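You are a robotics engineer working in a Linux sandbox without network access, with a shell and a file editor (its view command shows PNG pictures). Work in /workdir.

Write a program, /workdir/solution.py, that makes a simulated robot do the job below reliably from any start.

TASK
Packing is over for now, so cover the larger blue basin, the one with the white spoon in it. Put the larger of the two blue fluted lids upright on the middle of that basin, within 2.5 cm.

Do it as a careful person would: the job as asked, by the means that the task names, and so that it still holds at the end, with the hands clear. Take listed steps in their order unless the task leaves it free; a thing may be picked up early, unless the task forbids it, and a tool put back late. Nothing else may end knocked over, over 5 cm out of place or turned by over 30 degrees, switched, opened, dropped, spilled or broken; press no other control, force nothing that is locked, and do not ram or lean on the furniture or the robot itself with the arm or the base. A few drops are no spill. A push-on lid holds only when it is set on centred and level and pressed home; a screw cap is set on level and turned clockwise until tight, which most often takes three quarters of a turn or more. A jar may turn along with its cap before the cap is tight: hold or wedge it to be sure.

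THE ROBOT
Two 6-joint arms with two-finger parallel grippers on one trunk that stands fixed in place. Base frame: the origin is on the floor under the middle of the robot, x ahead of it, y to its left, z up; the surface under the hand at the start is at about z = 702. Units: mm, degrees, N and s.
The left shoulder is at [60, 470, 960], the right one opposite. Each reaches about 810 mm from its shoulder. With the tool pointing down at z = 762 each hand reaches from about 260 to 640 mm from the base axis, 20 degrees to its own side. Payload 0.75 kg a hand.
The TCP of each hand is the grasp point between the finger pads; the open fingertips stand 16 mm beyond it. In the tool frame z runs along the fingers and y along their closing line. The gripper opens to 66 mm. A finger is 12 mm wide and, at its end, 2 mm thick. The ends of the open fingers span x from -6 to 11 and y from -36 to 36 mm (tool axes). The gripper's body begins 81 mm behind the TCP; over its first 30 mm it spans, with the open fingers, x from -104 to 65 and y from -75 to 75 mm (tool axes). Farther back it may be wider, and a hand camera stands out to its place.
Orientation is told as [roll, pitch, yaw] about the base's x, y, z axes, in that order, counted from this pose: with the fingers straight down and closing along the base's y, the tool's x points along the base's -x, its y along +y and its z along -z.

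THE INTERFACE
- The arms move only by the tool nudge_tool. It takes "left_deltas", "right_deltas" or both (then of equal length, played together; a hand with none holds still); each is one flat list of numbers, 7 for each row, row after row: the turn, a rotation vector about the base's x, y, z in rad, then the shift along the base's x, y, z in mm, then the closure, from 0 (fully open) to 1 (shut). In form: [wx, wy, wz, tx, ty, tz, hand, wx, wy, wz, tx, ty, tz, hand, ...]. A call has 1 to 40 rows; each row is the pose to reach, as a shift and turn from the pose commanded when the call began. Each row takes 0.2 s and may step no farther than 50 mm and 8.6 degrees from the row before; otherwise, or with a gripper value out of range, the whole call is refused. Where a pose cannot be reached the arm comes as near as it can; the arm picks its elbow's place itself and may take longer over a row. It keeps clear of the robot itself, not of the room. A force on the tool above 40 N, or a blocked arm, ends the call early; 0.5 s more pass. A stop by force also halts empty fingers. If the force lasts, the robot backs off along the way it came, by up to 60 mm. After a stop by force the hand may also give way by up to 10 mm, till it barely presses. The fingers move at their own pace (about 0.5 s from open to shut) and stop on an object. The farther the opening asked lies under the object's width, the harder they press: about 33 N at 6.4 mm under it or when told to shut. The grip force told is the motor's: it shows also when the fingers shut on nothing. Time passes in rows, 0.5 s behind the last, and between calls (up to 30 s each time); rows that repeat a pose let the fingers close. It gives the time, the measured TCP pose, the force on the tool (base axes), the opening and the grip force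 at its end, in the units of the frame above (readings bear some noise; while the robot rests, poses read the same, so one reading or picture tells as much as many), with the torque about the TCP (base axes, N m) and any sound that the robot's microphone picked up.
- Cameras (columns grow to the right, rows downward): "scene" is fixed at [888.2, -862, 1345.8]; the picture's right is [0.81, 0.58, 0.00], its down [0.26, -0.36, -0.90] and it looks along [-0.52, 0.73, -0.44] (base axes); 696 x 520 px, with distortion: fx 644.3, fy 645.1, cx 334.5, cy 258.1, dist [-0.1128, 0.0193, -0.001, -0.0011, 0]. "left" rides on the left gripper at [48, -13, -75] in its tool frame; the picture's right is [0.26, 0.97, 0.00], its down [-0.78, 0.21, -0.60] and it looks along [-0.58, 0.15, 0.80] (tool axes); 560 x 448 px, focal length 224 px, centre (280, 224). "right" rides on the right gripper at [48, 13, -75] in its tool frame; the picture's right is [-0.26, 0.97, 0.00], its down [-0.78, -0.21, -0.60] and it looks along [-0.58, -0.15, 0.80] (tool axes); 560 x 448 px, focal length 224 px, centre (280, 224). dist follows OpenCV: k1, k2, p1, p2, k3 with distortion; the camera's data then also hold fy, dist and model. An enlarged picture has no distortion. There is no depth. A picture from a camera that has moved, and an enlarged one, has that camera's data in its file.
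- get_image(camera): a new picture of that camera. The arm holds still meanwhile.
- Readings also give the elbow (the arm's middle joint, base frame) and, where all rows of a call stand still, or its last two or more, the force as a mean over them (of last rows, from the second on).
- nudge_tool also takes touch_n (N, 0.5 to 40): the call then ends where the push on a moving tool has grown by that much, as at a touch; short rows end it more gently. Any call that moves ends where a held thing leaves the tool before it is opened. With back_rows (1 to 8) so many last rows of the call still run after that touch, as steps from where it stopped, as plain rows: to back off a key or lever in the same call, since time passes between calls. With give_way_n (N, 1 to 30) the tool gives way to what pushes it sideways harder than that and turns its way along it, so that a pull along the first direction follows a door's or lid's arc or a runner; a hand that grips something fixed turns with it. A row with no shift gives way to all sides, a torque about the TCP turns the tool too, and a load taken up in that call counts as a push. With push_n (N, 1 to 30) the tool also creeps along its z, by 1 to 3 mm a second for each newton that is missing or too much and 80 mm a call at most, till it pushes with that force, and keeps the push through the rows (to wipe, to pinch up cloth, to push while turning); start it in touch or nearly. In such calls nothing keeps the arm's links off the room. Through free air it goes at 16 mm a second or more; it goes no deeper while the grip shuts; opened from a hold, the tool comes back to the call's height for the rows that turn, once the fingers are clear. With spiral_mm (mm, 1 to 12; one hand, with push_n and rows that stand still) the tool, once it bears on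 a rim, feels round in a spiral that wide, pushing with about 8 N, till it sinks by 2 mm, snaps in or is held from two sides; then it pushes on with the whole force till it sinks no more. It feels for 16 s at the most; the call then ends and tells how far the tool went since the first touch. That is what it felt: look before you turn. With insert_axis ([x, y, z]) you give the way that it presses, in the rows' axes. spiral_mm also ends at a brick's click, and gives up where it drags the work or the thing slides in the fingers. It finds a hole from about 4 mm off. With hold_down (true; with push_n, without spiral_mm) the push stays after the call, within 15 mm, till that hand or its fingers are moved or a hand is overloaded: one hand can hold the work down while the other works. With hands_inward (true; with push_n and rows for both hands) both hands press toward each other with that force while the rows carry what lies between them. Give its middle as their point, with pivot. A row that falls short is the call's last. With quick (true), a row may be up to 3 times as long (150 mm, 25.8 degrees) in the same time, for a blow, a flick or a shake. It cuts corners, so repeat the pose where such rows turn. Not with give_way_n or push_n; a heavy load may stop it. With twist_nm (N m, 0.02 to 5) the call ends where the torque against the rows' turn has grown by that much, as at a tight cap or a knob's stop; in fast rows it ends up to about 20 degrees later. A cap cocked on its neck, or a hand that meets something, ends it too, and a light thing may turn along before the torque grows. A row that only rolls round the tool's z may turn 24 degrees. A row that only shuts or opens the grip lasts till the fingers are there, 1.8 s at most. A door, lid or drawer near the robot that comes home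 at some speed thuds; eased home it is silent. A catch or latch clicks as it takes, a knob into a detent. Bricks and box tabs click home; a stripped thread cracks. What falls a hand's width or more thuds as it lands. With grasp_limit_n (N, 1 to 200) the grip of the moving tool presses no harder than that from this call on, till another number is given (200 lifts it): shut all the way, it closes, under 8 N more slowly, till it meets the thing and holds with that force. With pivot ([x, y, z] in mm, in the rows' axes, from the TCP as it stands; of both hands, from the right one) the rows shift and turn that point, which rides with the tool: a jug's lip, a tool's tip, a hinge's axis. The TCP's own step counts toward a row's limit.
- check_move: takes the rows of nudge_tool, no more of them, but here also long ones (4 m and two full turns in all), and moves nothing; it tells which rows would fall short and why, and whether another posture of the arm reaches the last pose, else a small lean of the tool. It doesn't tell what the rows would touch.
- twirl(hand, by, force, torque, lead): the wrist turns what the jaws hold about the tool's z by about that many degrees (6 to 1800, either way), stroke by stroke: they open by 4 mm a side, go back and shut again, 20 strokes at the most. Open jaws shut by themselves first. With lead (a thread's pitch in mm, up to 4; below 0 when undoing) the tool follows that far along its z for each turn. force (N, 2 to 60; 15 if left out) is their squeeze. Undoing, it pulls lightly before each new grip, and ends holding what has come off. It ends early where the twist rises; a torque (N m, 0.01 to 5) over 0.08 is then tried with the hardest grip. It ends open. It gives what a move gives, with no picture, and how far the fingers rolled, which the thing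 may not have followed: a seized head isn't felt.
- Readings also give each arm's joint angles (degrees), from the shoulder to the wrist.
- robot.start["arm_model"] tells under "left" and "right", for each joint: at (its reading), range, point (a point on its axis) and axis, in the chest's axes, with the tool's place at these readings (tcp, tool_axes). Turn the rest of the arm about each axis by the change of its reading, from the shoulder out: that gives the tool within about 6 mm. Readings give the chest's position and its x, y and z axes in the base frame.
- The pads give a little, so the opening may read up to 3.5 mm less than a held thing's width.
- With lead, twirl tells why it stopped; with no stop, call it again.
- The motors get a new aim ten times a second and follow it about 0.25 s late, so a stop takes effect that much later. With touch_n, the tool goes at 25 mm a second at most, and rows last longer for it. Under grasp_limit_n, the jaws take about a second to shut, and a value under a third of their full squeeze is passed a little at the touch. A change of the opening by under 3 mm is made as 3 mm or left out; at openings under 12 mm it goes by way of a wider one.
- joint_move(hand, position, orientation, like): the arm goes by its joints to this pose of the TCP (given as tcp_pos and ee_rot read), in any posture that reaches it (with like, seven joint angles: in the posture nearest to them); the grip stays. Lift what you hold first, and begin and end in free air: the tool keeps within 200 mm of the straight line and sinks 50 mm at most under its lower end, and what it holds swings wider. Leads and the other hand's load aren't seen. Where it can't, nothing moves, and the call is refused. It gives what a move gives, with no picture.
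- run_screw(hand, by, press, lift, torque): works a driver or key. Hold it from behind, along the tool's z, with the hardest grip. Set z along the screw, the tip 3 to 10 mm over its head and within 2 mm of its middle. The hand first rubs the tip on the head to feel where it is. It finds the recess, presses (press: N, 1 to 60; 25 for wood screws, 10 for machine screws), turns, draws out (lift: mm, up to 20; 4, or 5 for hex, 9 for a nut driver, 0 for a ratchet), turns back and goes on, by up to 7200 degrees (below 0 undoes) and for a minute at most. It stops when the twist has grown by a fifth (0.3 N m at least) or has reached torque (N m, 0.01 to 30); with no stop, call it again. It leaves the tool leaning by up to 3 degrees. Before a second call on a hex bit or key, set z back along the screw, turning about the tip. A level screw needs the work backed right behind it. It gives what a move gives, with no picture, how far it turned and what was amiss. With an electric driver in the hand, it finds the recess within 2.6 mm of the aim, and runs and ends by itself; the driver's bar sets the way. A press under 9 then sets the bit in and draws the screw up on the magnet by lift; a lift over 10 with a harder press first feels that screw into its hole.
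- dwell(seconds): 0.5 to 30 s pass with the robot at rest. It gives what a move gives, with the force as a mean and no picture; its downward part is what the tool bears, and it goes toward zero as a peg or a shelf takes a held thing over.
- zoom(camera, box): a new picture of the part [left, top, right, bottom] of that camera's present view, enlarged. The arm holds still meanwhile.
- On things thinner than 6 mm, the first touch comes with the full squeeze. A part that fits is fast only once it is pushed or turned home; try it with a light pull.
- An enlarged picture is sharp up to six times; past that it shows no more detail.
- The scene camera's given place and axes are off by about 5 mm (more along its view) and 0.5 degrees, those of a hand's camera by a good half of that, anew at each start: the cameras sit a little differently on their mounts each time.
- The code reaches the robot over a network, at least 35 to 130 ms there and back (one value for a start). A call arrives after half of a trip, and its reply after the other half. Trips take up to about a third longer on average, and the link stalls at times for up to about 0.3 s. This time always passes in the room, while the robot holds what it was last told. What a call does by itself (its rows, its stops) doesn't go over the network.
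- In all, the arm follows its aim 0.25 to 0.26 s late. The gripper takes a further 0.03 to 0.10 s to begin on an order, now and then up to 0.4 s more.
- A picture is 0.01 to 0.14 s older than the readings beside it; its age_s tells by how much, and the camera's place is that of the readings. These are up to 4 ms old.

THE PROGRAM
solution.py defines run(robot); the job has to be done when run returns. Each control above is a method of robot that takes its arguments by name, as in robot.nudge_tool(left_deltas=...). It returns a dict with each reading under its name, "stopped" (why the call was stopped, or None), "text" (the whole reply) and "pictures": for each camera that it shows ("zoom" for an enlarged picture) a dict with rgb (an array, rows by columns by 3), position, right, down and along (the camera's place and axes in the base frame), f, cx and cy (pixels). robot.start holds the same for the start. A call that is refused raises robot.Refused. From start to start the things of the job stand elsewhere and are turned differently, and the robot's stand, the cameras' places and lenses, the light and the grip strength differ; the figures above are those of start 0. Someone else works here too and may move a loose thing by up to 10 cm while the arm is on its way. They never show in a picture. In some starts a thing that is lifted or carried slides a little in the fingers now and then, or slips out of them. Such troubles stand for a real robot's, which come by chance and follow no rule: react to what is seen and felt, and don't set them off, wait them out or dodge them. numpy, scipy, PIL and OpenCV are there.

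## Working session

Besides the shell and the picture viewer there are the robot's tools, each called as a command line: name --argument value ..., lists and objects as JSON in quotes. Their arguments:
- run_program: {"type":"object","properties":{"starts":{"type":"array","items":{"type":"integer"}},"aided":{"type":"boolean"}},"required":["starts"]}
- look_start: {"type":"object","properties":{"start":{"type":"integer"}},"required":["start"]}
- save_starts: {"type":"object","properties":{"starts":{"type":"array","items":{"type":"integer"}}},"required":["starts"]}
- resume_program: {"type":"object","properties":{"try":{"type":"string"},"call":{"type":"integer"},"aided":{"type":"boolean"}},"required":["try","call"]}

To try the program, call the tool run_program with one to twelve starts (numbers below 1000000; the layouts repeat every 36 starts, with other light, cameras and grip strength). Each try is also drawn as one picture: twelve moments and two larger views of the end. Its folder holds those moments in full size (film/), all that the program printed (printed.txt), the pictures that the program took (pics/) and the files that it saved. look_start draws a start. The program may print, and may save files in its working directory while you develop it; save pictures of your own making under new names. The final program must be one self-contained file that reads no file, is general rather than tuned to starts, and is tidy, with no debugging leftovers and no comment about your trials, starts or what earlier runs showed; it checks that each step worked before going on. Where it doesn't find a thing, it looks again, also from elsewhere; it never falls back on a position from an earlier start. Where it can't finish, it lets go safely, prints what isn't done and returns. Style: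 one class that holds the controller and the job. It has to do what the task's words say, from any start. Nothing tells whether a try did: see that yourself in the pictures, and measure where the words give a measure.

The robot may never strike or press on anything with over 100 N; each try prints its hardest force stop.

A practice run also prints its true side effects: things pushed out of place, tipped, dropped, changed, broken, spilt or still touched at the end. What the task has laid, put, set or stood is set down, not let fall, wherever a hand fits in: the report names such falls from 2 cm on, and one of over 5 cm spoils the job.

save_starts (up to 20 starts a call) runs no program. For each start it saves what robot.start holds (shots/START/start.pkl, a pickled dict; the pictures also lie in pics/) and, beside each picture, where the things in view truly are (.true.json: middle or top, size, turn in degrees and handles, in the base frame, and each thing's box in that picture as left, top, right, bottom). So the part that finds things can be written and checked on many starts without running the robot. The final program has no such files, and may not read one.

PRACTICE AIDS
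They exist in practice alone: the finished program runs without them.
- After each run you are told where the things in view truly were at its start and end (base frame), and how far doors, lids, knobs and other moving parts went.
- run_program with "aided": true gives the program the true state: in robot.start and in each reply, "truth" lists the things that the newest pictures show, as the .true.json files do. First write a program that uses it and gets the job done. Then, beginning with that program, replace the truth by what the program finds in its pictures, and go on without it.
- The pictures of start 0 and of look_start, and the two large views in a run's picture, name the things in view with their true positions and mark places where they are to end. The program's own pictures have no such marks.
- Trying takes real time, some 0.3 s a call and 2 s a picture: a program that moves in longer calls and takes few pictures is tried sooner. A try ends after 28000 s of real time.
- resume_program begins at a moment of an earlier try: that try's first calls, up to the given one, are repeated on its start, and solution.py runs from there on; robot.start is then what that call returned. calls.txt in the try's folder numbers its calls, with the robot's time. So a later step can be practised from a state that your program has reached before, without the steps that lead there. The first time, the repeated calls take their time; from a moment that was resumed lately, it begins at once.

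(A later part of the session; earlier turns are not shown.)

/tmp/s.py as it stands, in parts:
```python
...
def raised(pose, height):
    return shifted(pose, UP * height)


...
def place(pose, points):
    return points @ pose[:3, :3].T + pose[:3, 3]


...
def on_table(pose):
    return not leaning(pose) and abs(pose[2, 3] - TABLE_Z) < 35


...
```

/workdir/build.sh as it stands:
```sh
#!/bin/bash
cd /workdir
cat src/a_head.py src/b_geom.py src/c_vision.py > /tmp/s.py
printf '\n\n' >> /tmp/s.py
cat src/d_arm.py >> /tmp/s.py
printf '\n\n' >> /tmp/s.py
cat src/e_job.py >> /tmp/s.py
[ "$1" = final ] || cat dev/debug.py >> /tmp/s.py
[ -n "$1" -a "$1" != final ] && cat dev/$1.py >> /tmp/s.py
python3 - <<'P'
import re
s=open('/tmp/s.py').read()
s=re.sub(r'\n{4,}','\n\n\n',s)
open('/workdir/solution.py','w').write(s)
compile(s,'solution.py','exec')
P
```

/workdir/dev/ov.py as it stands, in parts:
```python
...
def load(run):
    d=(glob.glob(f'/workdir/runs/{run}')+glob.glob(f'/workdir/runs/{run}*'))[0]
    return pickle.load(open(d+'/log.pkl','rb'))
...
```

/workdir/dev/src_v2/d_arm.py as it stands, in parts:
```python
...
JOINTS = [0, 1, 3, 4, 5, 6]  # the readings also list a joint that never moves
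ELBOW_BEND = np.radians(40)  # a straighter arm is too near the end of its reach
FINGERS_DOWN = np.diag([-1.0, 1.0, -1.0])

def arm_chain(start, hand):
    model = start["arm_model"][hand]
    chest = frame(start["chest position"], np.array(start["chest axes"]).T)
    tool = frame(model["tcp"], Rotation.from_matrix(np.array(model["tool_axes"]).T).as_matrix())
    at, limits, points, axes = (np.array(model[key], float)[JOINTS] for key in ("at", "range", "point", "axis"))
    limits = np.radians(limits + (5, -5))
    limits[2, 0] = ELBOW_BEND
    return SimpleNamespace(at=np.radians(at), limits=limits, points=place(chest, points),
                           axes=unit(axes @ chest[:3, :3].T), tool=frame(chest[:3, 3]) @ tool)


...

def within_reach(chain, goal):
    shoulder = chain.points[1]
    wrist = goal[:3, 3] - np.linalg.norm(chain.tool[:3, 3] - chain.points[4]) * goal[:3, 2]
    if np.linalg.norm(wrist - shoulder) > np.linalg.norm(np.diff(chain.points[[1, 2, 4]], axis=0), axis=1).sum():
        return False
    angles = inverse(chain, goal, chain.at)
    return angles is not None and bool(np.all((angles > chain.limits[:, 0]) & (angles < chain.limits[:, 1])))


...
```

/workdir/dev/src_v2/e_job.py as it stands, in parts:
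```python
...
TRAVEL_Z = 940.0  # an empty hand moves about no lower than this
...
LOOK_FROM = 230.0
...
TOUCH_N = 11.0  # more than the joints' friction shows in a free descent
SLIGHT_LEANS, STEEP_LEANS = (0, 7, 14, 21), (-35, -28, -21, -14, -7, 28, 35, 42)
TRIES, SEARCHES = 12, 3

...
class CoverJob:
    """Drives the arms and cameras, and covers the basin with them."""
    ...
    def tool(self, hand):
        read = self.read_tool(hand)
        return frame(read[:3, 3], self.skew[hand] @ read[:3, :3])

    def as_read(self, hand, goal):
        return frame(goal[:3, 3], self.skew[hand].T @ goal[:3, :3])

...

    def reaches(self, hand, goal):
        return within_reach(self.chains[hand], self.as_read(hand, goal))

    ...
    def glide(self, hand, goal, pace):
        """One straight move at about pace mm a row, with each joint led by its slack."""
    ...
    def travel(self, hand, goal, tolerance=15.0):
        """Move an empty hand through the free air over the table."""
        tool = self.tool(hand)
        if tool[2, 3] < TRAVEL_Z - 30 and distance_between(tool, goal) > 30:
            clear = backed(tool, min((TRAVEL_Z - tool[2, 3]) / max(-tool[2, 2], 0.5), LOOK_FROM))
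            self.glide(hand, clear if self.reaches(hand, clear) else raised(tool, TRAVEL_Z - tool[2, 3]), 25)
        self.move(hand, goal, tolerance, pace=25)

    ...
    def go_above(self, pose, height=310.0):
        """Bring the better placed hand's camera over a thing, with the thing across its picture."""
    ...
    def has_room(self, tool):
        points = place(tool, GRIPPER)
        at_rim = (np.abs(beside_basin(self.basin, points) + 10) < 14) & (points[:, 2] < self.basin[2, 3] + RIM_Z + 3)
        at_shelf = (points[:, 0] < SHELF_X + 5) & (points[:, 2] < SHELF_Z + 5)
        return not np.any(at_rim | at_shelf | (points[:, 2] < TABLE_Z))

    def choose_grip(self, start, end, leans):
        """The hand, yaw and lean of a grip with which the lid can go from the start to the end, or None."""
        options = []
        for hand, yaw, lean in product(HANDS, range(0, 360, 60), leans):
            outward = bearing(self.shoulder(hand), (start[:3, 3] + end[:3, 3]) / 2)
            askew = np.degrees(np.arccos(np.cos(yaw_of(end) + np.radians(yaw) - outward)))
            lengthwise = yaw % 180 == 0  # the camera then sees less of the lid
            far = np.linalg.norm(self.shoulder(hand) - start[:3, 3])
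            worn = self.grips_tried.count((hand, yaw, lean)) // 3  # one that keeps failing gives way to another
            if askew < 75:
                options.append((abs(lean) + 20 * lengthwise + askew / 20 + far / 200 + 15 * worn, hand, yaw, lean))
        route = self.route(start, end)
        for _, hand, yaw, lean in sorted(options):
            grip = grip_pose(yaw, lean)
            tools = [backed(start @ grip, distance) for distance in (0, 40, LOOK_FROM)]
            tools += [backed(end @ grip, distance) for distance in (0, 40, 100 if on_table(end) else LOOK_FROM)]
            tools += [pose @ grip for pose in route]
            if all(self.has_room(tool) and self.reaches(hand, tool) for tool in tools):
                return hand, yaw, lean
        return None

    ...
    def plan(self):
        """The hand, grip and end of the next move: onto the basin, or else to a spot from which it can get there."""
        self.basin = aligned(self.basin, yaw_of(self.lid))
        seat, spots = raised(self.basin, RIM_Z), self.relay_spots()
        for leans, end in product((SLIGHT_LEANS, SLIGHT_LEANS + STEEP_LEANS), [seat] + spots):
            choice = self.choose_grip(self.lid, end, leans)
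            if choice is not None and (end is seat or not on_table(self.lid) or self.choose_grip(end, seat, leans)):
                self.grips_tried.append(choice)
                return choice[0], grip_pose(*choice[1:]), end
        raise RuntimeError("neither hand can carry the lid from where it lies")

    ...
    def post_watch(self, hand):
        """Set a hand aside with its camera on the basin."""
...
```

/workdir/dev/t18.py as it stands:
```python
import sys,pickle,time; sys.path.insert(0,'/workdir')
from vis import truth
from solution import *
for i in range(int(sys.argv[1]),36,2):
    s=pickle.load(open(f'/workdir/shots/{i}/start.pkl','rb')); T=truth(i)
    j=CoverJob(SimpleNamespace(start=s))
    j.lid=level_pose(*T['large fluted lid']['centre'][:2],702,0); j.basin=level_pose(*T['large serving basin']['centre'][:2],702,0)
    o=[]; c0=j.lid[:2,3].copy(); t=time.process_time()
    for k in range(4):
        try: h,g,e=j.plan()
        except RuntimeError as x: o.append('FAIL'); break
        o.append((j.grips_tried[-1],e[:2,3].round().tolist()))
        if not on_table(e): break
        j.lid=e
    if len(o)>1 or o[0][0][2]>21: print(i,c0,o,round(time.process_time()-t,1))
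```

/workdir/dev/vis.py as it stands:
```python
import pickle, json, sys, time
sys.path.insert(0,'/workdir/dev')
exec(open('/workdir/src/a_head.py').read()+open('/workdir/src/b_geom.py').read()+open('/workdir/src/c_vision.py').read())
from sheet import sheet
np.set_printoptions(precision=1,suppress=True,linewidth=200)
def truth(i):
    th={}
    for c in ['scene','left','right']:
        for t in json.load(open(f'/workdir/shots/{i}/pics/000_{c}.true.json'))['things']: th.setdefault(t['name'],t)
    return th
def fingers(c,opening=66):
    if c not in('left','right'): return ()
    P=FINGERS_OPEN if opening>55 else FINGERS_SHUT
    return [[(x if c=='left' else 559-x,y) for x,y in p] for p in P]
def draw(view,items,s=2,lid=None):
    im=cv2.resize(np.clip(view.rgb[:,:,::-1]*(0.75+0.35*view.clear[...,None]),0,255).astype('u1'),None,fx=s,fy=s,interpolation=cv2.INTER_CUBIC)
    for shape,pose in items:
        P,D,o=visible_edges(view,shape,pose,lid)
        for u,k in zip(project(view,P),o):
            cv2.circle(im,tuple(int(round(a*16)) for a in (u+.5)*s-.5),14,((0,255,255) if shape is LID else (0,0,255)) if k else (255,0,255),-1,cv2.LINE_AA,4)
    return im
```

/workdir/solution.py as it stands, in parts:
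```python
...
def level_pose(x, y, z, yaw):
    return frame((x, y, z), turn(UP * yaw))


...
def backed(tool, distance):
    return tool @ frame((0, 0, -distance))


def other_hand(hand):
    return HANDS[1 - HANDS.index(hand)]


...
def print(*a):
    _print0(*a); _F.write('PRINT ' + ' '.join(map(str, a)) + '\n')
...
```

```bash
cd /workdir && python3 - <<'P'
s=open('src/d_arm.py').read()
s=s.replace("ELBOW_BEND = np.radians(40)  # a straighter arm is too near the end of its reach\n",
"EASY_BEND, LEAST_BEND = 48, 40  # of the elbow; in a straighter arm the joints' friction reads as a large force\n")
s=s.replace("""    limits = np.radians(limits + (5, -5))
    limits[2, 0] = ELBOW_BEND
    return SimpleNamespace(at=np.radians(at), limits=limits, points=place(chest, points),
""","""    return SimpleNamespace(at=np.radians(at), limits=np.radians(limits + (5, -5)), points=place(chest, points),
""")
s=s.replace("def within_reach(chain, goal):","def within_reach(chain, goal, bend):")
s=s.replace("""    return angles is not None and bool(np.all((angles > chain.limits[:, 0]) & (angles < chain.limits[:, 1])))
""","""    if angles is None or angles[2] < np.radians(bend):
        return False
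    return bool(np.all((angles > chain.limits[:, 0]) & (angles < chain.limits[:, 1])))
""")
open('src/d_arm.py','w').write(s)
s=open('src/e_job.py').read()
s=s.replace("""    def reaches(self, hand, goal):
        return within_reach(self.chains[hand], self.as_read(hand, goal))""","""    def reaches(self, hand, goal, bend=EASY_BEND):
        return within_reach(self.chains[hand], self.as_read(hand, goal), bend)""")
s=s.replace("self.glide(hand, clear if self.reaches(hand, clear) else raised(tool, TRAVEL_Z - tool[2, 3]), 25)",
"self.glide(hand, clear if self.reaches(hand, clear, LEAST_BEND) else raised(tool, TRAVEL_Z - tool[2, 3]), 25)")
s=s.replace("def choose_grip(self, start, end, leans):","def choose_grip(self, start, end, leans, bend):")
s=s.replace("self.has_room(tool) and self.reaches(hand, tool) for","self.has_room(tool) and self.reaches(hand, tool, bend) for")
s=s.replace("""        for leans, end in product((SLIGHT_LEANS, SLIGHT_LEANS + STEEP_LEANS), [seat] + spots):
            choice = self.choose_grip(self.lid, end, leans)
            if choice is not None and (end is seat or not on_table(self.lid) or self.choose_grip(end, seat, leans)):
""","""        for effort, end in product(EFFORTS, [seat] + spots):
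            choice = self.choose_grip(self.lid, end, *effort)
            if choice is not None and (end is seat or not on_table(self.lid) or self.choose_grip(end, seat, *effort)):
""")
s=s.replace("SLIGHT_LEANS, STEEP_LEANS = (0, 7, 14, 21), (-35, -28, -21, -14, -7, 28, 35, 42)\n",
"""# The hand's leans and the elbow's bend that a plan may use, the most comfortable first.
EFFORTS = [(range(0, 22, 7), EASY_BEND), (range(-35, 29, 7), EASY_BEND), (range(-35, 36, 7), EASY_BEND),
           (range(-35, 43, 7), LEAST_BEND)]
""")
open('src/e_job.py','w').write(s)
P
./build.sh final; cd dev; sed -i 's/if len(o)>1 or o\[0\]\[0\]\[2\]>21/if len(o)>1 or o[0][0][2]>14/' t18.py; (python3 t18.py 0 & python3 t18.py 1; wait); (python3 t13.py 0 & python3 t13.py 1 ; wait)
```

```text
3 [336. 272.] [(('left', 300, 0), [325.0, 48.0]), (('right', 60, 7), [340.0, -157.0])] 0.8
5 [306. 196.] [(('left', 300, 0), [320.0, 42.0]), (('right', 60, 7), [390.0, -163.0])] 0.6
7 [424. 198.] [(('left', 300, 21), [440.0, -18.0])] 0.2
13 [373. 171.] [(('left', 300, 0), [373.0, 85.0]), (('right', 60, 21), [408.0, -120.0])] 0.8
19 [347. 277.] [(('left', 300, 0), [347.0, 68.0]), (('right', 60, 14), [390.0, -137.0])] 0.9
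21 [381.  81.] [(('right', 60, 21), [390.0, -194.0])] 0.3
23 [389.  73.] [(('right', 60, 21), [440.0, -179.0])] 0.3
29 [366. 276.] [(('left', 300, 21), [390.0, -59.0])] 0.2
35 [390. 229.] [(('left', 300, 0), [390.0, 28.0]), (('right', 60, 14), [440.0, -177.0])] 0.6
0 [329. 133.] [(('left', 300, 0), [329.0, 78.0]), (('right', 60, 14), [390.0, -127.0])] 0.7
2 [315. 283.] [(('left', 300, 0), [315.0, 85.0]), (('right', 60, 14), [337.0, -120.0])] 0.8
4 [369. 165.] [(('left', 300, 0), [370.0, 52.0]), (('right', 60, 14), [440.0, -153.0])] 0.9
10 [320. 140.] [(('left', 300, 0), [320.0, 63.0]), (('right', 60, 14), [390.0, -142.0])] 0.6
12 [403. 128.] [(('left', 300, 21), [374.0, -70.0])] 0.2
16 [434. 368.] [(('left', 300, 21), [440.0, -5.0])] 0.2
24 [334. 291.] [(('left', 300, 21), [390.0, -41.0])] 0.2
26 [370. 234.] [(('left', 300, 0), [370.0, 116.0]), (('right', 60, 28), [440.0, -89.0])] 3.6
28 [453. 306.] [(('left', 300, 0), [411.0, 85.0]), (('right', 60, 28), [426.0, -120.0])] 3.4
118 0 {1: 61, 2: 57} [((0, -14), 4), ((0, 0), 2), ((0, 7), 1), ((60, 0), 3), ((60, 7), 22), ((60, 14), 23), ((60, 21), 22), ((120, 7), 1), ((120, 14), 1), ((120, 21), 1), ((120, 28), 1), ((240, 0), 1), ((240, 7), 7), ((240, 14), 2), ((240, 21), 1), ((300, -14), 1), ((300, 0), 37), ((300, 7), 15), ((300, 14), 18), ((300, 21), 12)]
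115 0 {2: 47, 1: 68} [((0, -14), 2), ((0, -7), 2), ((0, 0), 1), ((0, 7), 1), ((0, 14), 1), ((60, 0), 1), ((60, 7), 14), ((60, 14), 15), ((60, 21), 25), ((60, 28), 5), ((120, 7), 4), ((120, 14), 1), ((120, 21), 2), ((240, 7), 4), ((240, 14), 3), ((240, 21), 1), ((240, 28), 1), ((300, -14), 1), ((300, 0), 34), ((300, 7), 12), ((300, 14), 7), ((300, 21), 18), ((300, 28), 1), ((300, 35), 5), ((300, 42), 1)]
```

```bash
cd /workdir && python3 - <<'P'
s=open('src/e_job.py').read()
s=s.replace("""            worn = self.grips_tried.count((hand, yaw, lean)) // 3  # one that keeps failing gives way to another
            if askew < 75:
                options.append((abs(lean) + 20 * lengthwise + askew / 20 + far / 200 + 15 * worn, hand, yaw, lean))
""","""            tried = self.grips_tried.count((hand, yaw, lean))  # one that keeps failing gives way to another
            cost = abs(lean) + 20 * lengthwise + askew / 20 + far / 200 + 15 * (tried >= 3)
            if askew < 75 and tried < 6:
                options.append((cost, hand, yaw, lean))
""")
open('src/e_job.py','w').write(s)
P
./build.sh final; cd dev; cat > t20.py <<'P'
import sys,pickle,time; sys.path.insert(0,'/workdir')
from vis import truth
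from solution import *
s=pickle.load(open(f'/workdir/shots/5/start.pkl','rb'))
j=CoverJob(SimpleNamespace(start=s)); P=[]
j.travel=lambda h,p,*a: P.append(p); j.park=lambda h: None
for x in (200,280,360,440,520,560):
    o=[]
    for y in range(-420,521,60):
        h=j.go_above(level_pose(x,y,702,0)); o.append('---' if h is None else f'{h[0]}{round(np.degrees(np.arccos(-P[-1][2,2]))):2d}')
    print(x,*o)
print([j.go_above(level_pose(370,y,702,np.pi/2),400) for y in (300,0,-300)])
n=0
for i in range(36):
    s=pickle.load(open(f'/workdir/shots/{i}/start.pkl','rb')); T=truth(i)
    j=CoverJob(SimpleNamespace(start=s)); P=[]
    j.lid=level_pose(*T['large fluted lid']['centre'][:2],702,0); j.basin=level_pose(*T['large serving basin']['centre'][:2],702,0)
    j.travel=lambda h,p,*a: P.append(p); j.park=lambda h: print(i,'PARK')
    while True:
        h,g,e=j.plan()
        if not on_table(e): j.post_watch(other_hand(h)); break
        j.lid=e
P
python3 t20.py; awk 'length>120{print FILENAME": "FNR": "length}' ../solution.py
```

```text
200 r 0 r 0 r 0 r 0 r 0 r 0 r 0 l 0 l 0 l 0 l 0 l 0 l 0 l 0 l 0 l 0
280 r 0 r 0 r 0 r 0 r 0 r 0 r 0 l10 l 0 l 0 l 0 l 0 l 0 l 0 l 0 l 0
360 r 0 r 0 r 0 r 0 r 0 r 0 r 0 l10 l 0 l 0 l 0 l 0 l 0 l 0 l 0 l 0
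440 r 0 r 0 r 0 r 0 r 0 r 0 r10 l10 l10 l 0 l 0 l 0 l 0 l 0 l 0 l 0
520 r 0 r 0 r 0 r 0 r10 r10 r20 l20 l20 l10 l10 l 0 l 0 l 0 l 0 l 0
560 r 0 r 0 r10 r10 r10 r20 r20 l20 l20 l20 l10 l10 l10 l 0 l 0 l 0
['left', 'left', 'right']
../solution.py: 769: 121
```

```bash
cd /workdir && sed -n 769p solution.py && python3 - <<'P'
s=open('src/e_job.py').read()
s=s.replace("""            clear = backed(tool, min((TRAVEL_Z - tool[2, 3]) / max(-tool[2, 2], 0.5), LOOK_FROM))
            self.glide(hand, clear if self.reaches(hand, clear, LEAST_BEND) else raised(tool, TRAVEL_Z - tool[2, 3]), 25)
""","""            rise = TRAVEL_Z - tool[2, 3]
            clear = backed(tool, min(rise / max(-tool[2, 2], 0.5), LOOK_FROM))
            self.glide(hand, clear if self.reaches(hand, clear, LEAST_BEND) else raised(tool, rise), 25)
""")
open('src/e_job.py','w').write(s)
P
./build.sh final; awk 'length>120{print FILENAME": "FNR": "length}' solution.py; diff dev/final_v2.py solution.py
```

```text
            self.glide(hand, clear if self.reaches(hand, clear, LEAST_BEND) else raised(tool, TRAVEL_Z - tool[2, 3]), 25)
579c579
< ELBOW_BEND = np.radians(40)  # a straighter arm is too near the end of its reach
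---
> EASY_BEND, LEAST_BEND = 48, 40  # of the elbow; in a straighter arm the joints' friction reads as a large force
588,590c588
<     limits = np.radians(limits + (5, -5))
<     limits[2, 0] = ELBOW_BEND
<     return SimpleNamespace(at=np.radians(at), limits=limits, points=place(chest, points),
---
>     return SimpleNamespace(at=np.radians(at), limits=np.radians(limits + (5, -5)), points=place(chest, points),
622c620
< def within_reach(chain, goal):
---
> def within_reach(chain, goal, bend):
628c626,628
<     return angles is not None and bool(np.all((angles > chain.limits[:, 0]) & (angles < chain.limits[:, 1])))
---
>     if angles is None or angles[2] < np.radians(bend):
>         return False
>     return bool(np.all((angles > chain.limits[:, 0]) & (angles < chain.limits[:, 1])))
669c669,671
< SLIGHT_LEANS, STEEP_LEANS = (0, 7, 14, 21), (-35, -28, -21, -14, -7, 28, 35, 42)
---
> # The hand's leans and the elbow's bend that a plan may use, the most comfortable first.
> EFFORTS = [(range(0, 22, 7), EASY_BEND), (range(-35, 29, 7), EASY_BEND), (range(-35, 36, 7), EASY_BEND),
>            (range(-35, 43, 7), LEAST_BEND)]
713,714c715,716
<     def reaches(self, hand, goal):
<         return within_reach(self.chains[hand], self.as_read(hand, goal))
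---
>     def reaches(self, hand, goal, bend=EASY_BEND):
>         return within_reach(self.chains[hand], self.as_read(hand, goal), bend)
766,767c768,770
<             clear = backed(tool, min((TRAVEL_Z - tool[2, 3]) / max(-tool[2, 2], 0.5), LOOK_FROM))
<             self.glide(hand, clear if self.reaches(hand, clear) else raised(tool, TRAVEL_Z - tool[2, 3]), 25)
---
>             rise = TRAVEL_Z - tool[2, 3]
>             clear = backed(tool, min(rise / max(-tool[2, 2], 0.5), LOOK_FROM))
>             self.glide(hand, clear if self.reaches(hand, clear, LEAST_BEND) else raised(tool, rise), 25)
918c921
<     def choose_grip(self, start, end, leans):
---
>     def choose_grip(self, start, end, leans, bend):
926,928c929,932
<             worn = self.grips_tried.count((hand, yaw, lean)) // 3  # one that keeps failing gives way to another
<             if askew < 75:
<                 options.append((abs(lean) + 20 * lengthwise + askew / 20 + far / 200 + 15 * worn, hand, yaw, lean))
---
>             tried = self.grips_tried.count((hand, yaw, lean))  # one that keeps failing gives way to another
>             cost = abs(lean) + 20 * lengthwise + askew / 20 + far / 200 + 15 * (tried >= 3)
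>             if askew < 75 and tried < 6:
>                 options.append((cost, hand, yaw, lean))
935c939
<             if all(self.has_room(tool) and self.reaches(hand, tool) for tool in tools):
---
>             if all(self.has_room(tool) and self.reaches(hand, tool, bend) for tool in tools):
958,960c962,964
<         for leans, end in product((SLIGHT_LEANS, SLIGHT_LEANS + STEEP_LEANS), [seat] + spots):
<             choice = self.choose_grip(self.lid, end, leans)
<             if choice is not None and (end is seat or not on_table(self.lid) or self.choose_grip(end, seat, leans)):
---
>         for effort, end in product(EFFORTS, [seat] + spots):
>             choice = self.choose_grip(self.lid, end, *effort)
>             if choice is not None and (end is seat or not on_table(self.lid) or self.choose_grip(end, seat, *effort)):
```

run_program --starts '[144010,504010,540026,576028,612002,648013,684007,720012,756016,792021,828024,864029]'

```text
start 144010: the program ran to its end; ended at 250 s after 142 calls; force stops 0; side effects: none; picture: runs/019_start144010/film.png
truly, at the start (base frame, mm): large fluted lid middle [320.0, 140.0, 726.0], turned -90.0 degrees; large serving basin middle [390.0, -142.0, 743.0], turned -90.0 degrees; serving spoon middle [363.0, -151.0, 747.0], turned 39.0 degrees; ring biscuit middle [466.0, -148.0, 711.0], turned -92.0 degrees; icing crumb middle [335.0, -137.0, 707.0], turned -92.0 degrees; broken biscuit middle [338.0, -110.0, 709.0], turned -92.0 degrees; ring biscuit middle [467.0, -109.0, 712.0], turned -92.0 degrees; icing crumb middle [342.0, -92.0, 708.0], turned -93.0 degrees; icing crumb middle [320.0, -113.0, 707.0], turned -92.0 degrees; icing crumb middle [326.0, -92.0, 708.0], turned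 -92.0 degrees; icing crumb middle [321.0, -103.0, 707.0], turned -92.0 degrees; taped biscuit carton middle [706.0, 11.0, 822.0], turned -88.0 degrees
truly, at the end (base frame, mm): large fluted lid middle [381.0, -142.0, 807.0], turned -89.0 degrees; large serving basin middle [390.0, -142.0, 743.0], turned -90.0 degrees; serving spoon middle [364.0, -150.0, 747.0], turned 39.0 degrees; taped biscuit carton middle [706.0, 11.0, 822.0], turned -88.0 degrees
Starting afresh, since the left arm was stopped: stopped in row 10 (left hand): the held thing left the tool; the commanded pose is now the measured one.
Starting afresh, since the right arm was stopped: stopped in row 5 (right hand): the held thing left the tool; the commanded pose is now the measured one.
Done: the large lid lies on the middle of the large basin.

start 504010: the program ran to its end; ended at 297 s after 177 calls; force stops 0; side effects: none; picture: runs/019_start504010/film.png
truly, at the start (base frame, mm): large fluted lid middle [320.0, 140.0, 726.0], turned -90.0 degrees; large serving basin middle [390.0, -142.0, 743.0], turned -90.0 degrees; serving spoon middle [363.0, -151.0, 747.0], turned 39.0 degrees; ring biscuit middle [466.0, -148.0, 711.0], turned -92.0 degrees; icing crumb middle [335.0, -137.0, 707.0], turned -92.0 degrees; broken biscuit middle [338.0, -110.0, 709.0], turned -92.0 degrees; ring biscuit middle [467.0, -109.0, 712.0], turned -92.0 degrees; icing crumb middle [342.0, -92.0, 708.0], turned -93.0 degrees; icing crumb middle [320.0, -113.0, 707.0], turned -92.0 degrees; icing crumb middle [321.0, -103.0, 707.0], turned -92.0 degrees; icing crumb middle [326.0, -92.0, 708.0], turned -92.0 degrees; taped biscuit carton middle [706.0, 11.0, 822.0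], turned -88.0 degrees; crumpled film bag middle [633.0, 317.0, 710.0], its own corners [[592.0, 263.0, 710.0], [661.0, 256.0, 711.0], [673.0, 366.0, 709.0], [603.0, 373.0, 709.0]], 100% lying open
truly, at the end (base frame, mm): large fluted lid middle [386.0, -142.0, 807.0], turned -88.0 degrees; large serving basin middle [390.0, -142.0, 743.0], turned -90.0 degrees; serving spoon middle [366.0, -150.0, 747.0], turned 40.0 degrees; taped biscuit carton middle [706.0, 11.0, 822.0], turned -88.0 degrees
Starting afresh, since the lid is no longer where it was.
Done: the large lid lies on the middle of the large basin.

start 540026: the program ran to its end; ended at 119 s after 61 calls; force stops 0; side effects: none; picture: runs/019_start540026/film.png
truly, at the start (base frame, mm): large fluted lid middle [370.0, 234.0, 726.0], turned -90.0 degrees; large serving basin middle [440.0, -89.0, 743.0], turned -90.0 degrees; serving spoon middle [413.0, -98.0, 747.0], turned 39.0 degrees; icing crumb middle [385.0, -84.0, 707.0], turned -92.0 degrees; broken biscuit middle [388.0, -57.0, 709.0], turned -92.0 degrees; icing crumb middle [371.0, -50.0, 707.0], turned -92.0 degrees; icing crumb middle [376.0, -39.0, 708.0], turned -92.0 degrees; icing crumb middle [392.0, -39.0, 708.0], turned -93.0 degrees; ring biscuit middle [516.0, -95.0, 711.0], turned -92.0 degrees; ring biscuit middle [517.0, -56.0, 712.0], turned -92.0 degrees; crumpled film bag middle [683.0, 268.0, 710.0], its own corners [[642.0, 213.0, 710.0], [711.0, 206.0, 711.0], [723.0, 316.0, 709.0], [653.0, 323.0, 709.0]], 100% lying open; taped biscuit carton middle [756.0, -39.0, 822.0], turned -88.0 degrees
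truly, at the end (base frame, mm): large fluted lid middle [439.0, -87.0, 808.0], turned -90.0 degrees; large serving basin middle [440.0, -89.0, 743.0], turned -90.0 degrees; taped biscuit carton middle [756.0, -39.0, 822.0], turned -88.0 degrees
Done: the large lid lies on the middle of the large basin.

start 576028: the program ran to its end; ended at 216 s after 123 calls; force stops 0; side effects: none; picture: runs/019_start576028/film.png
truly, at the start (base frame, mm): large fluted lid middle [453.0, 306.0, 726.0], turned -90.0 degrees; large serving basin middle [426.0, -120.0, 743.0], turned -90.0 degrees; serving spoon middle [399.0, -129.0, 747.0], turned 39.0 degrees; icing crumb middle [357.0, -81.0, 707.0], turned -92.0 degrees; icing crumb middle [356.0, -91.0, 707.0], turned -92.0 degrees; icing crumb middle [362.0, -70.0, 708.0], turned -92.0 degrees; broken biscuit middle [374.0, -88.0, 709.0], turned -92.0 degrees; icing crumb middle [378.0, -70.0, 708.0], turned -93.0 degrees; icing crumb middle [371.0, -115.0, 707.0], turned -92.0 degrees; ring biscuit middle [503.0, -87.0, 712.0], turned -92.0 degrees; ring biscuit middle [502.0, -126.0, 711.0], turned -92.0 degrees; crumpled film bag middle [733.0, 267.0, 710.0], its own corners [[692.0, 213.0, 710.0], [761.0, 206.0, 711.0], [773.0, 316.0, 709.0], [703.0, 323.0, 709.0]], 100% lying open; four-ring packet middle [653.0, 627.0, 714.0], turned -97.0 degrees; rubber scrap middle [835.0, 467.0, 709.0], turned -90.0 degrees; full carrier bag middle [597.0, 725.0, 731.0], turned -102.0 degrees
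truly, at the end (base frame, mm): large fluted lid middle [425.0, -123.0, 807.0], turned -94.0 degrees; large serving basin middle [426.0, -120.0, 743.0], turned -90.0 degrees; serving spoon middle [400.0, -128.0, 747.0], turned 39.0 degrees
Starting afresh, since the lid is no longer where it was.
Done: the large lid lies on the middle of the large basin.

start 612002: the program ran to its end; ended at 202 s after 102 calls; force stops 0; side effects: none; picture: runs/019_start612002/film.png
truly, at the start (base frame, mm): large fluted lid middle [315.0, 283.0, 726.0], turned -90.0 degrees; large serving basin middle [337.0, -120.0, 743.0], turned -90.0 degrees; serving spoon middle [310.0, -129.0, 747.0], turned 39.0 degrees; icing crumb middle [273.0, -70.0, 708.0], turned -92.0 degrees; icing crumb middle [289.0, -70.0, 708.0], turned -93.0 degrees; broken biscuit middle [285.0, -88.0, 709.0], turned -92.0 degrees; icing crumb middle [267.0, -91.0, 707.0], turned -92.0 degrees; icing crumb middle [282.0, -115.0, 707.0], turned -92.0 degrees; ring biscuit middle [414.0, -87.0, 712.0], turned -92.0 degrees; ring biscuit middle [413.0, -126.0, 711.0], turned -92.0 degrees; crumpled film bag middle [633.0, 268.0, 710.0], its own corners [[592.0, 213.0, 710.0], [661.0, 206.0, 711.0], [673.0, 316.0, 709.0], [603.0, 323.0, 709.0]], 100% lying open; four-ring packet middle [553.0, 627.0, 714.0], turned -97.0 degrees
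truly, at the end (base frame, mm): large fluted lid middle [342.0, -117.0, 809.0], turned -90.0 degrees; large serving basin middle [337.0, -120.0, 743.0], turned -90.0 degrees; serving spoon middle [311.0, -128.0, 747.0], turned 38.0 degrees; broken biscuit middle [285.0, -88.0, 709.0], turned -92.0 degrees; taped biscuit carton middle [706.0, -39.0, 822.0], turned -88.0 degrees; four-ring packet middle [553.0, 627.0, 714.0], turned -97.0 degrees
Starting afresh, since the lid is no longer where it was.
Starting afresh, since the left arm was stopped: stopped in row 7 (left hand): the held thing left the tool; the commanded pose is now the measured one.
Done: the large lid lies on the middle of the large basin.

start 648013: the program ran to its end; ended at 365 s after 219 calls; force stops 2, the hardest at 40 N; side effects: none; picture: runs/019_start648013/film.png
truly, at the start (base frame, mm): large fluted lid middle [373.0, 171.0, 726.0], turned -90.0 degrees; large serving basin middle [408.0, -120.0, 743.0], turned -90.0 degrees; serving spoon middle [381.0, -129.0, 747.0], turned 39.0 degrees; icing crumb middle [353.0, -115.0, 707.0], turned -92.0 degrees; broken biscuit middle [356.0, -88.0, 709.0], turned -92.0 degrees; icing crumb middle [338.0, -91.0, 707.0], turned -92.0 degrees; ring biscuit middle [484.0, -126.0, 711.0], turned -92.0 degrees; icing crumb middle [360.0, -70.0, 708.0], turned -93.0 degrees; icing crumb middle [339.0, -81.0, 707.0], turned -92.0 degrees; icing crumb middle [344.0, -70.0, 708.0], turned -92.0 degrees; ring biscuit middle [485.0, -87.0, 712.0], turned -92.0 degrees; crumpled film bag middle [683.0, 268.0, 710.0], its own corners [[642.0, 213.0, 710.0], [711.0, 206.0, 711.0], [723.0, 316.0, 709.0], [653.0, 323.0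, 709.0]], 100% lying open; taped biscuit carton middle [756.0, -39.0, 822.0], turned -88.0 degrees
truly, at the end (base frame, mm): large fluted lid middle [409.0, -117.0, 804.0], turned -90.0 degrees; large serving basin middle [408.0, -119.0, 743.0], turned -90.0 degrees; serving spoon middle [390.0, -125.0, 749.0], turned 35.0 degrees; taped biscuit carton middle [756.0, -39.0, 822.0], turned -88.0 degrees
Starting afresh, since the right arm was stopped: stopped in row 4 (right hand): the force on the tool passed its limit at 40 N (the readings are from after the stop); the commanded pose is now the measured one.
Starting afresh, since the right arm was stopped: stopped in row 4 (right hand): the force on the tool passed its limit at 40 N (the readings are from after the stop); the commanded pose is now the measured one.
Done: the large lid lies on the middle of the large basin.

start 684007: the program ran to its end; ended at 153 s after 83 calls; force stops 0; side effects: none; picture: runs/019_start684007/film.png
truly, at the start (base frame, mm): large fluted lid middle [424.0, 198.0, 726.0], turned -90.0 degrees; large serving basin middle [440.0, -18.0, 743.0], turned -90.0 degrees; icing crumb middle [385.0, -13.0, 707.0], turned -92.0 degrees; serving spoon middle [413.0, -27.0, 747.0], turned 39.0 degrees; broken biscuit middle [388.0, 14.0, 709.0], turned -92.0 degrees; ring biscuit middle [516.0, -24.0, 711.0], turned -92.0 degrees; ring biscuit middle [517.0, 15.0, 712.0], turned -92.0 degrees; crumpled film bag middle [683.0, 267.0, 710.0], its own corners [[642.0, 213.0, 710.0], [711.0, 206.0, 711.0], [723.0, 316.0, 709.0], [653.0, 323.0, 709.0]], 100% lying open
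truly, at the end (base frame, mm): large fluted lid middle [441.0, -17.0, 805.0], turned -90.0 degrees; large serving basin middle [440.0, -18.0, 743.0], turned -90.0 degrees; taped biscuit carton middle [756.0, -39.0, 822.0], turned -88.0 degrees
Starting afresh, since the lid is no longer where it was.
Done: the large lid lies on the middle of the large basin.

start 720012: the program ran to its end; ended at 110 s after 62 calls; force stops 0; side effects: none; picture: runs/019_start720012/film.png
truly, at the start (base frame, mm): large fluted lid middle [403.0, 128.0, 726.0], turned -90.0 degrees; large serving basin middle [374.0, -70.0, 743.0], turned -90.0 degrees; serving spoon middle [347.0, -79.0, 747.0], turned 39.0 degrees; icing crumb middle [319.0, -65.0, 707.0], turned -92.0 degrees; broken biscuit middle [322.0, -38.0, 709.0], turned -92.0 degrees; icing crumb middle [304.0, -41.0, 707.0], turned -92.0 degrees; icing crumb middle [305.0, -31.0, 707.0], turned -92.0 degrees; icing crumb middle [326.0, -20.0, 708.0], turned -93.0 degrees; icing crumb middle [310.0, -20.0, 708.0], turned -92.0 degrees; ring biscuit middle [450.0, -76.0, 711.0], turned -92.0 degrees; ring biscuit middle [451.0, -37.0, 712.0], turned -92.0 degrees; crumpled film bag middle [683.0, 317.0, 710.0], its own corners [[642.0, 263.0, 710.0], [711.0, 256.0, 711.0], [723.0, 366.0, 709.0], [653.0, 373.0, 709.0]], 100% lying open; taped biscuit carton middle [756.0, 11.0, 822.0], turned -88.0 degrees
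truly, at the end (base frame, mm): large fluted lid middle [380.0, -67.0, 809.0], turned -89.0 degrees; large serving basin middle [374.0, -70.0, 743.0], turned -90.0 degrees; serving spoon middle [348.0, -78.0, 747.0], turned 38.0 degrees; broken biscuit middle [322.0, -38.0, 709.0], turned -92.0 degrees; taped biscuit carton middle [756.0, 11.0, 822.0], turned -88.0 degrees
Done: the large lid lies on the middle of the large basin.

start 756016: the program ran to its end; ended at 160 s after 81 calls; force stops 0; side effects: none; picture: runs/019_start756016/film.png
truly, at the start (base frame, mm): large fluted lid middle [434.0, 368.0, 726.0], turned -90.0 degrees; large serving basin middle [440.0, -5.0, 743.0], turned -90.0 degrees; serving spoon middle [413.0, -14.0, 747.0], turned 39.0 degrees; icing crumb middle [385.0, 0.0, 707.0], turned -92.0 degrees; broken biscuit middle [388.0, 27.0, 709.0], turned -92.0 degrees; icing crumb middle [376.0, 45.0, 708.0], turned -92.0 degrees; ring biscuit middle [516.0, -11.0, 711.0], turned -92.0 degrees; ring biscuit middle [517.0, 28.0, 712.0], turned -92.0 degrees; four-ring packet middle [603.0, 627.0, 714.0], turned -97.0 degrees; crumpled film bag middle [683.0, 268.0, 710.0], its own corners [[642.0, 213.0, 710.0], [711.0, 206.0, 711.0], [723.0, 316.0, 709.0], [653.0, 323.0, 709.0]], 100% lying open; full carrier bag middle [547.0, 725.0, 731.0], turned -102.0 degrees
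truly, at the end (base frame, mm): large fluted lid middle [438.0, -7.0, 802.0], turned -90.0 degrees; large serving basin middle [440.0, -5.0, 743.0], turned -90.0 degrees; taped biscuit carton middle [756.0, -39.0, 822.0], turned -88.0 degrees
Starting afresh, since the lid is no longer where it was.
Done: the large lid lies on the middle of the large basin.

start 792021: the program ran to its end; ended at 111 s after 65 calls; force stops 0; side effects: none; picture: runs/019_start792021/film.png
truly, at the start (base frame, mm): large fluted lid middle [381.0, 81.0, 726.0], turned -90.0 degrees; large serving basin middle [390.0, -194.0, 743.0], turned -90.0 degrees; serving spoon middle [363.0, -203.0, 747.0], turned 39.0 degrees; ring biscuit middle [466.0, -200.0, 711.0], turned -92.0 degrees; icing crumb middle [335.0, -189.0, 707.0], turned -92.0 degrees; taped biscuit carton middle [706.0, 11.0, 822.0], turned -88.0 degrees; broken biscuit middle [338.0, -162.0, 709.0], turned -92.0 degrees; icing crumb middle [320.0, -165.0, 707.0], turned -92.0 degrees; ring biscuit middle [467.0, -161.0, 712.0], turned -92.0 degrees; icing crumb middle [342.0, -144.0, 708.0], turned -93.0 degrees; icing crumb middle [326.0, -144.0, 708.0], turned -92.0 degrees; icing crumb middle [321.0, -155.0, 707.0], turned -92.0 degrees; crumpled film bag middle [633.0, 317.0, 710.0], its own corners [[592.0, 263.0, 710.0], [661.0, 256.0, 711.0], [673.0, 366.0, 709.0], [603.0, 373.0, 709.0]], 100% lying open
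truly, at the end (base frame, mm): large fluted lid middle [386.0, -192.0, 806.0], turned -90.0 degrees; large serving basin middle [389.0, -194.0, 743.0], turned -90.0 degrees; serving spoon middle [367.0, -200.0, 747.0], turned 40.0 degrees; taped biscuit carton middle [706.0, 11.0, 822.0], turned -88.0 degrees
Done: the large lid lies on the middle of the large basin.

start 828024: the program ran to its end; ended at 114 s after 63 calls; force stops 0; side effects: none; picture: runs/019_start828024/film.png
truly, at the start (base frame, mm): large fluted lid middle [334.0, 291.0, 726.0], turned -90.0 degrees; large serving basin middle [390.0, -41.0, 743.0], turned -90.0 degrees; serving spoon middle [363.0, -50.0, 747.0], turned 39.0 degrees; icing crumb middle [321.0, -2.0, 707.0], turned -92.0 degrees; icing crumb middle [320.0, -12.0, 707.0], turned -92.0 degrees; icing crumb middle [326.0, 9.0, 708.0], turned -92.0 degrees; broken biscuit middle [338.0, -9.0, 709.0], turned -92.0 degrees; icing crumb middle [342.0, 9.0, 708.0], turned -93.0 degrees; icing crumb middle [335.0, -36.0, 707.0], turned -92.0 degrees; ring biscuit middle [467.0, -8.0, 712.0], turned -92.0 degrees; ring biscuit middle [466.0, -47.0, 711.0], turned -92.0 degrees; crumpled film bag middle [633.0, 317.0, 710.0], its own corners [[592.0, 263.0, 710.0], [661.0, 256.0, 711.0], [673.0, 366.0, 709.0], [603.0, 373.0, 709.0]], 100% lying open; four-ring packet middle [553.0, 677.0, 714.0], turned -97.0 degrees; taped biscuit carton middle [706.0, 11.0, 822.0], turned -88.0 degrees; rubber scrap middle [735.0, 517.0, 709.0], turned -90.0 degrees
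truly, at the end (base frame, mm): large fluted lid middle [389.0, -41.0, 805.0], turned -90.0 degrees; large serving basin middle [390.0, -41.0, 743.0], turned -90.0 degrees; serving spoon middle [372.0, -49.0, 746.0], turned 44.0 degrees; taped biscuit carton middle [706.0, 11.0, 822.0], turned -88.0 degrees
Done: the large lid lies on the middle of the large basin.

start 864029: the program ran to its end; ended at 162 s after 84 calls; force stops 0; side effects: none; picture: runs/019_start864029/film.png
truly, at the start (base frame, mm): large fluted lid middle [366.0, 276.0, 726.0], turned -90.0 degrees; large serving basin middle [390.0, -59.0, 743.0], turned -90.0 degrees; serving spoon middle [363.0, -68.0, 747.0], turned 39.0 degrees; broken biscuit middle [338.0, -27.0, 709.0], turned -92.0 degrees; icing crumb middle [326.0, -9.0, 708.0], turned -92.0 degrees; icing crumb middle [335.0, -54.0, 707.0], turned -92.0 degrees; ring biscuit middle [467.0, -26.0, 712.0], turned -92.0 degrees; ring biscuit middle [466.0, -65.0, 711.0], turned -92.0 degrees; crumpled film bag middle [633.0, 267.0, 710.0], its own corners [[592.0, 213.0, 710.0], [661.0, 206.0, 711.0], [673.0, 316.0, 709.0], [603.0, 323.0, 709.0]], 100% lying open; four-ring packet middle [553.0, 627.0, 714.0], turned -97.0 degrees
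truly, at the end (base frame, mm): large fluted lid middle [387.0, -59.0, 806.0], turned -91.0 degrees; large serving basin middle [390.0, -59.0, 743.0], turned -90.0 degrees; serving spoon middle [370.0, -64.0, 746.0], turned 42.0 degrees; taped biscuit carton middle [706.0, -39.0, 822.0], turned -88.0 degrees; four-ring packet middle [553.0, 627.0, 714.0], turned -97.0 degrees
Starting afresh, since the lid is no longer where it was.
Done: the large lid lies on the middle of the large basin.
```

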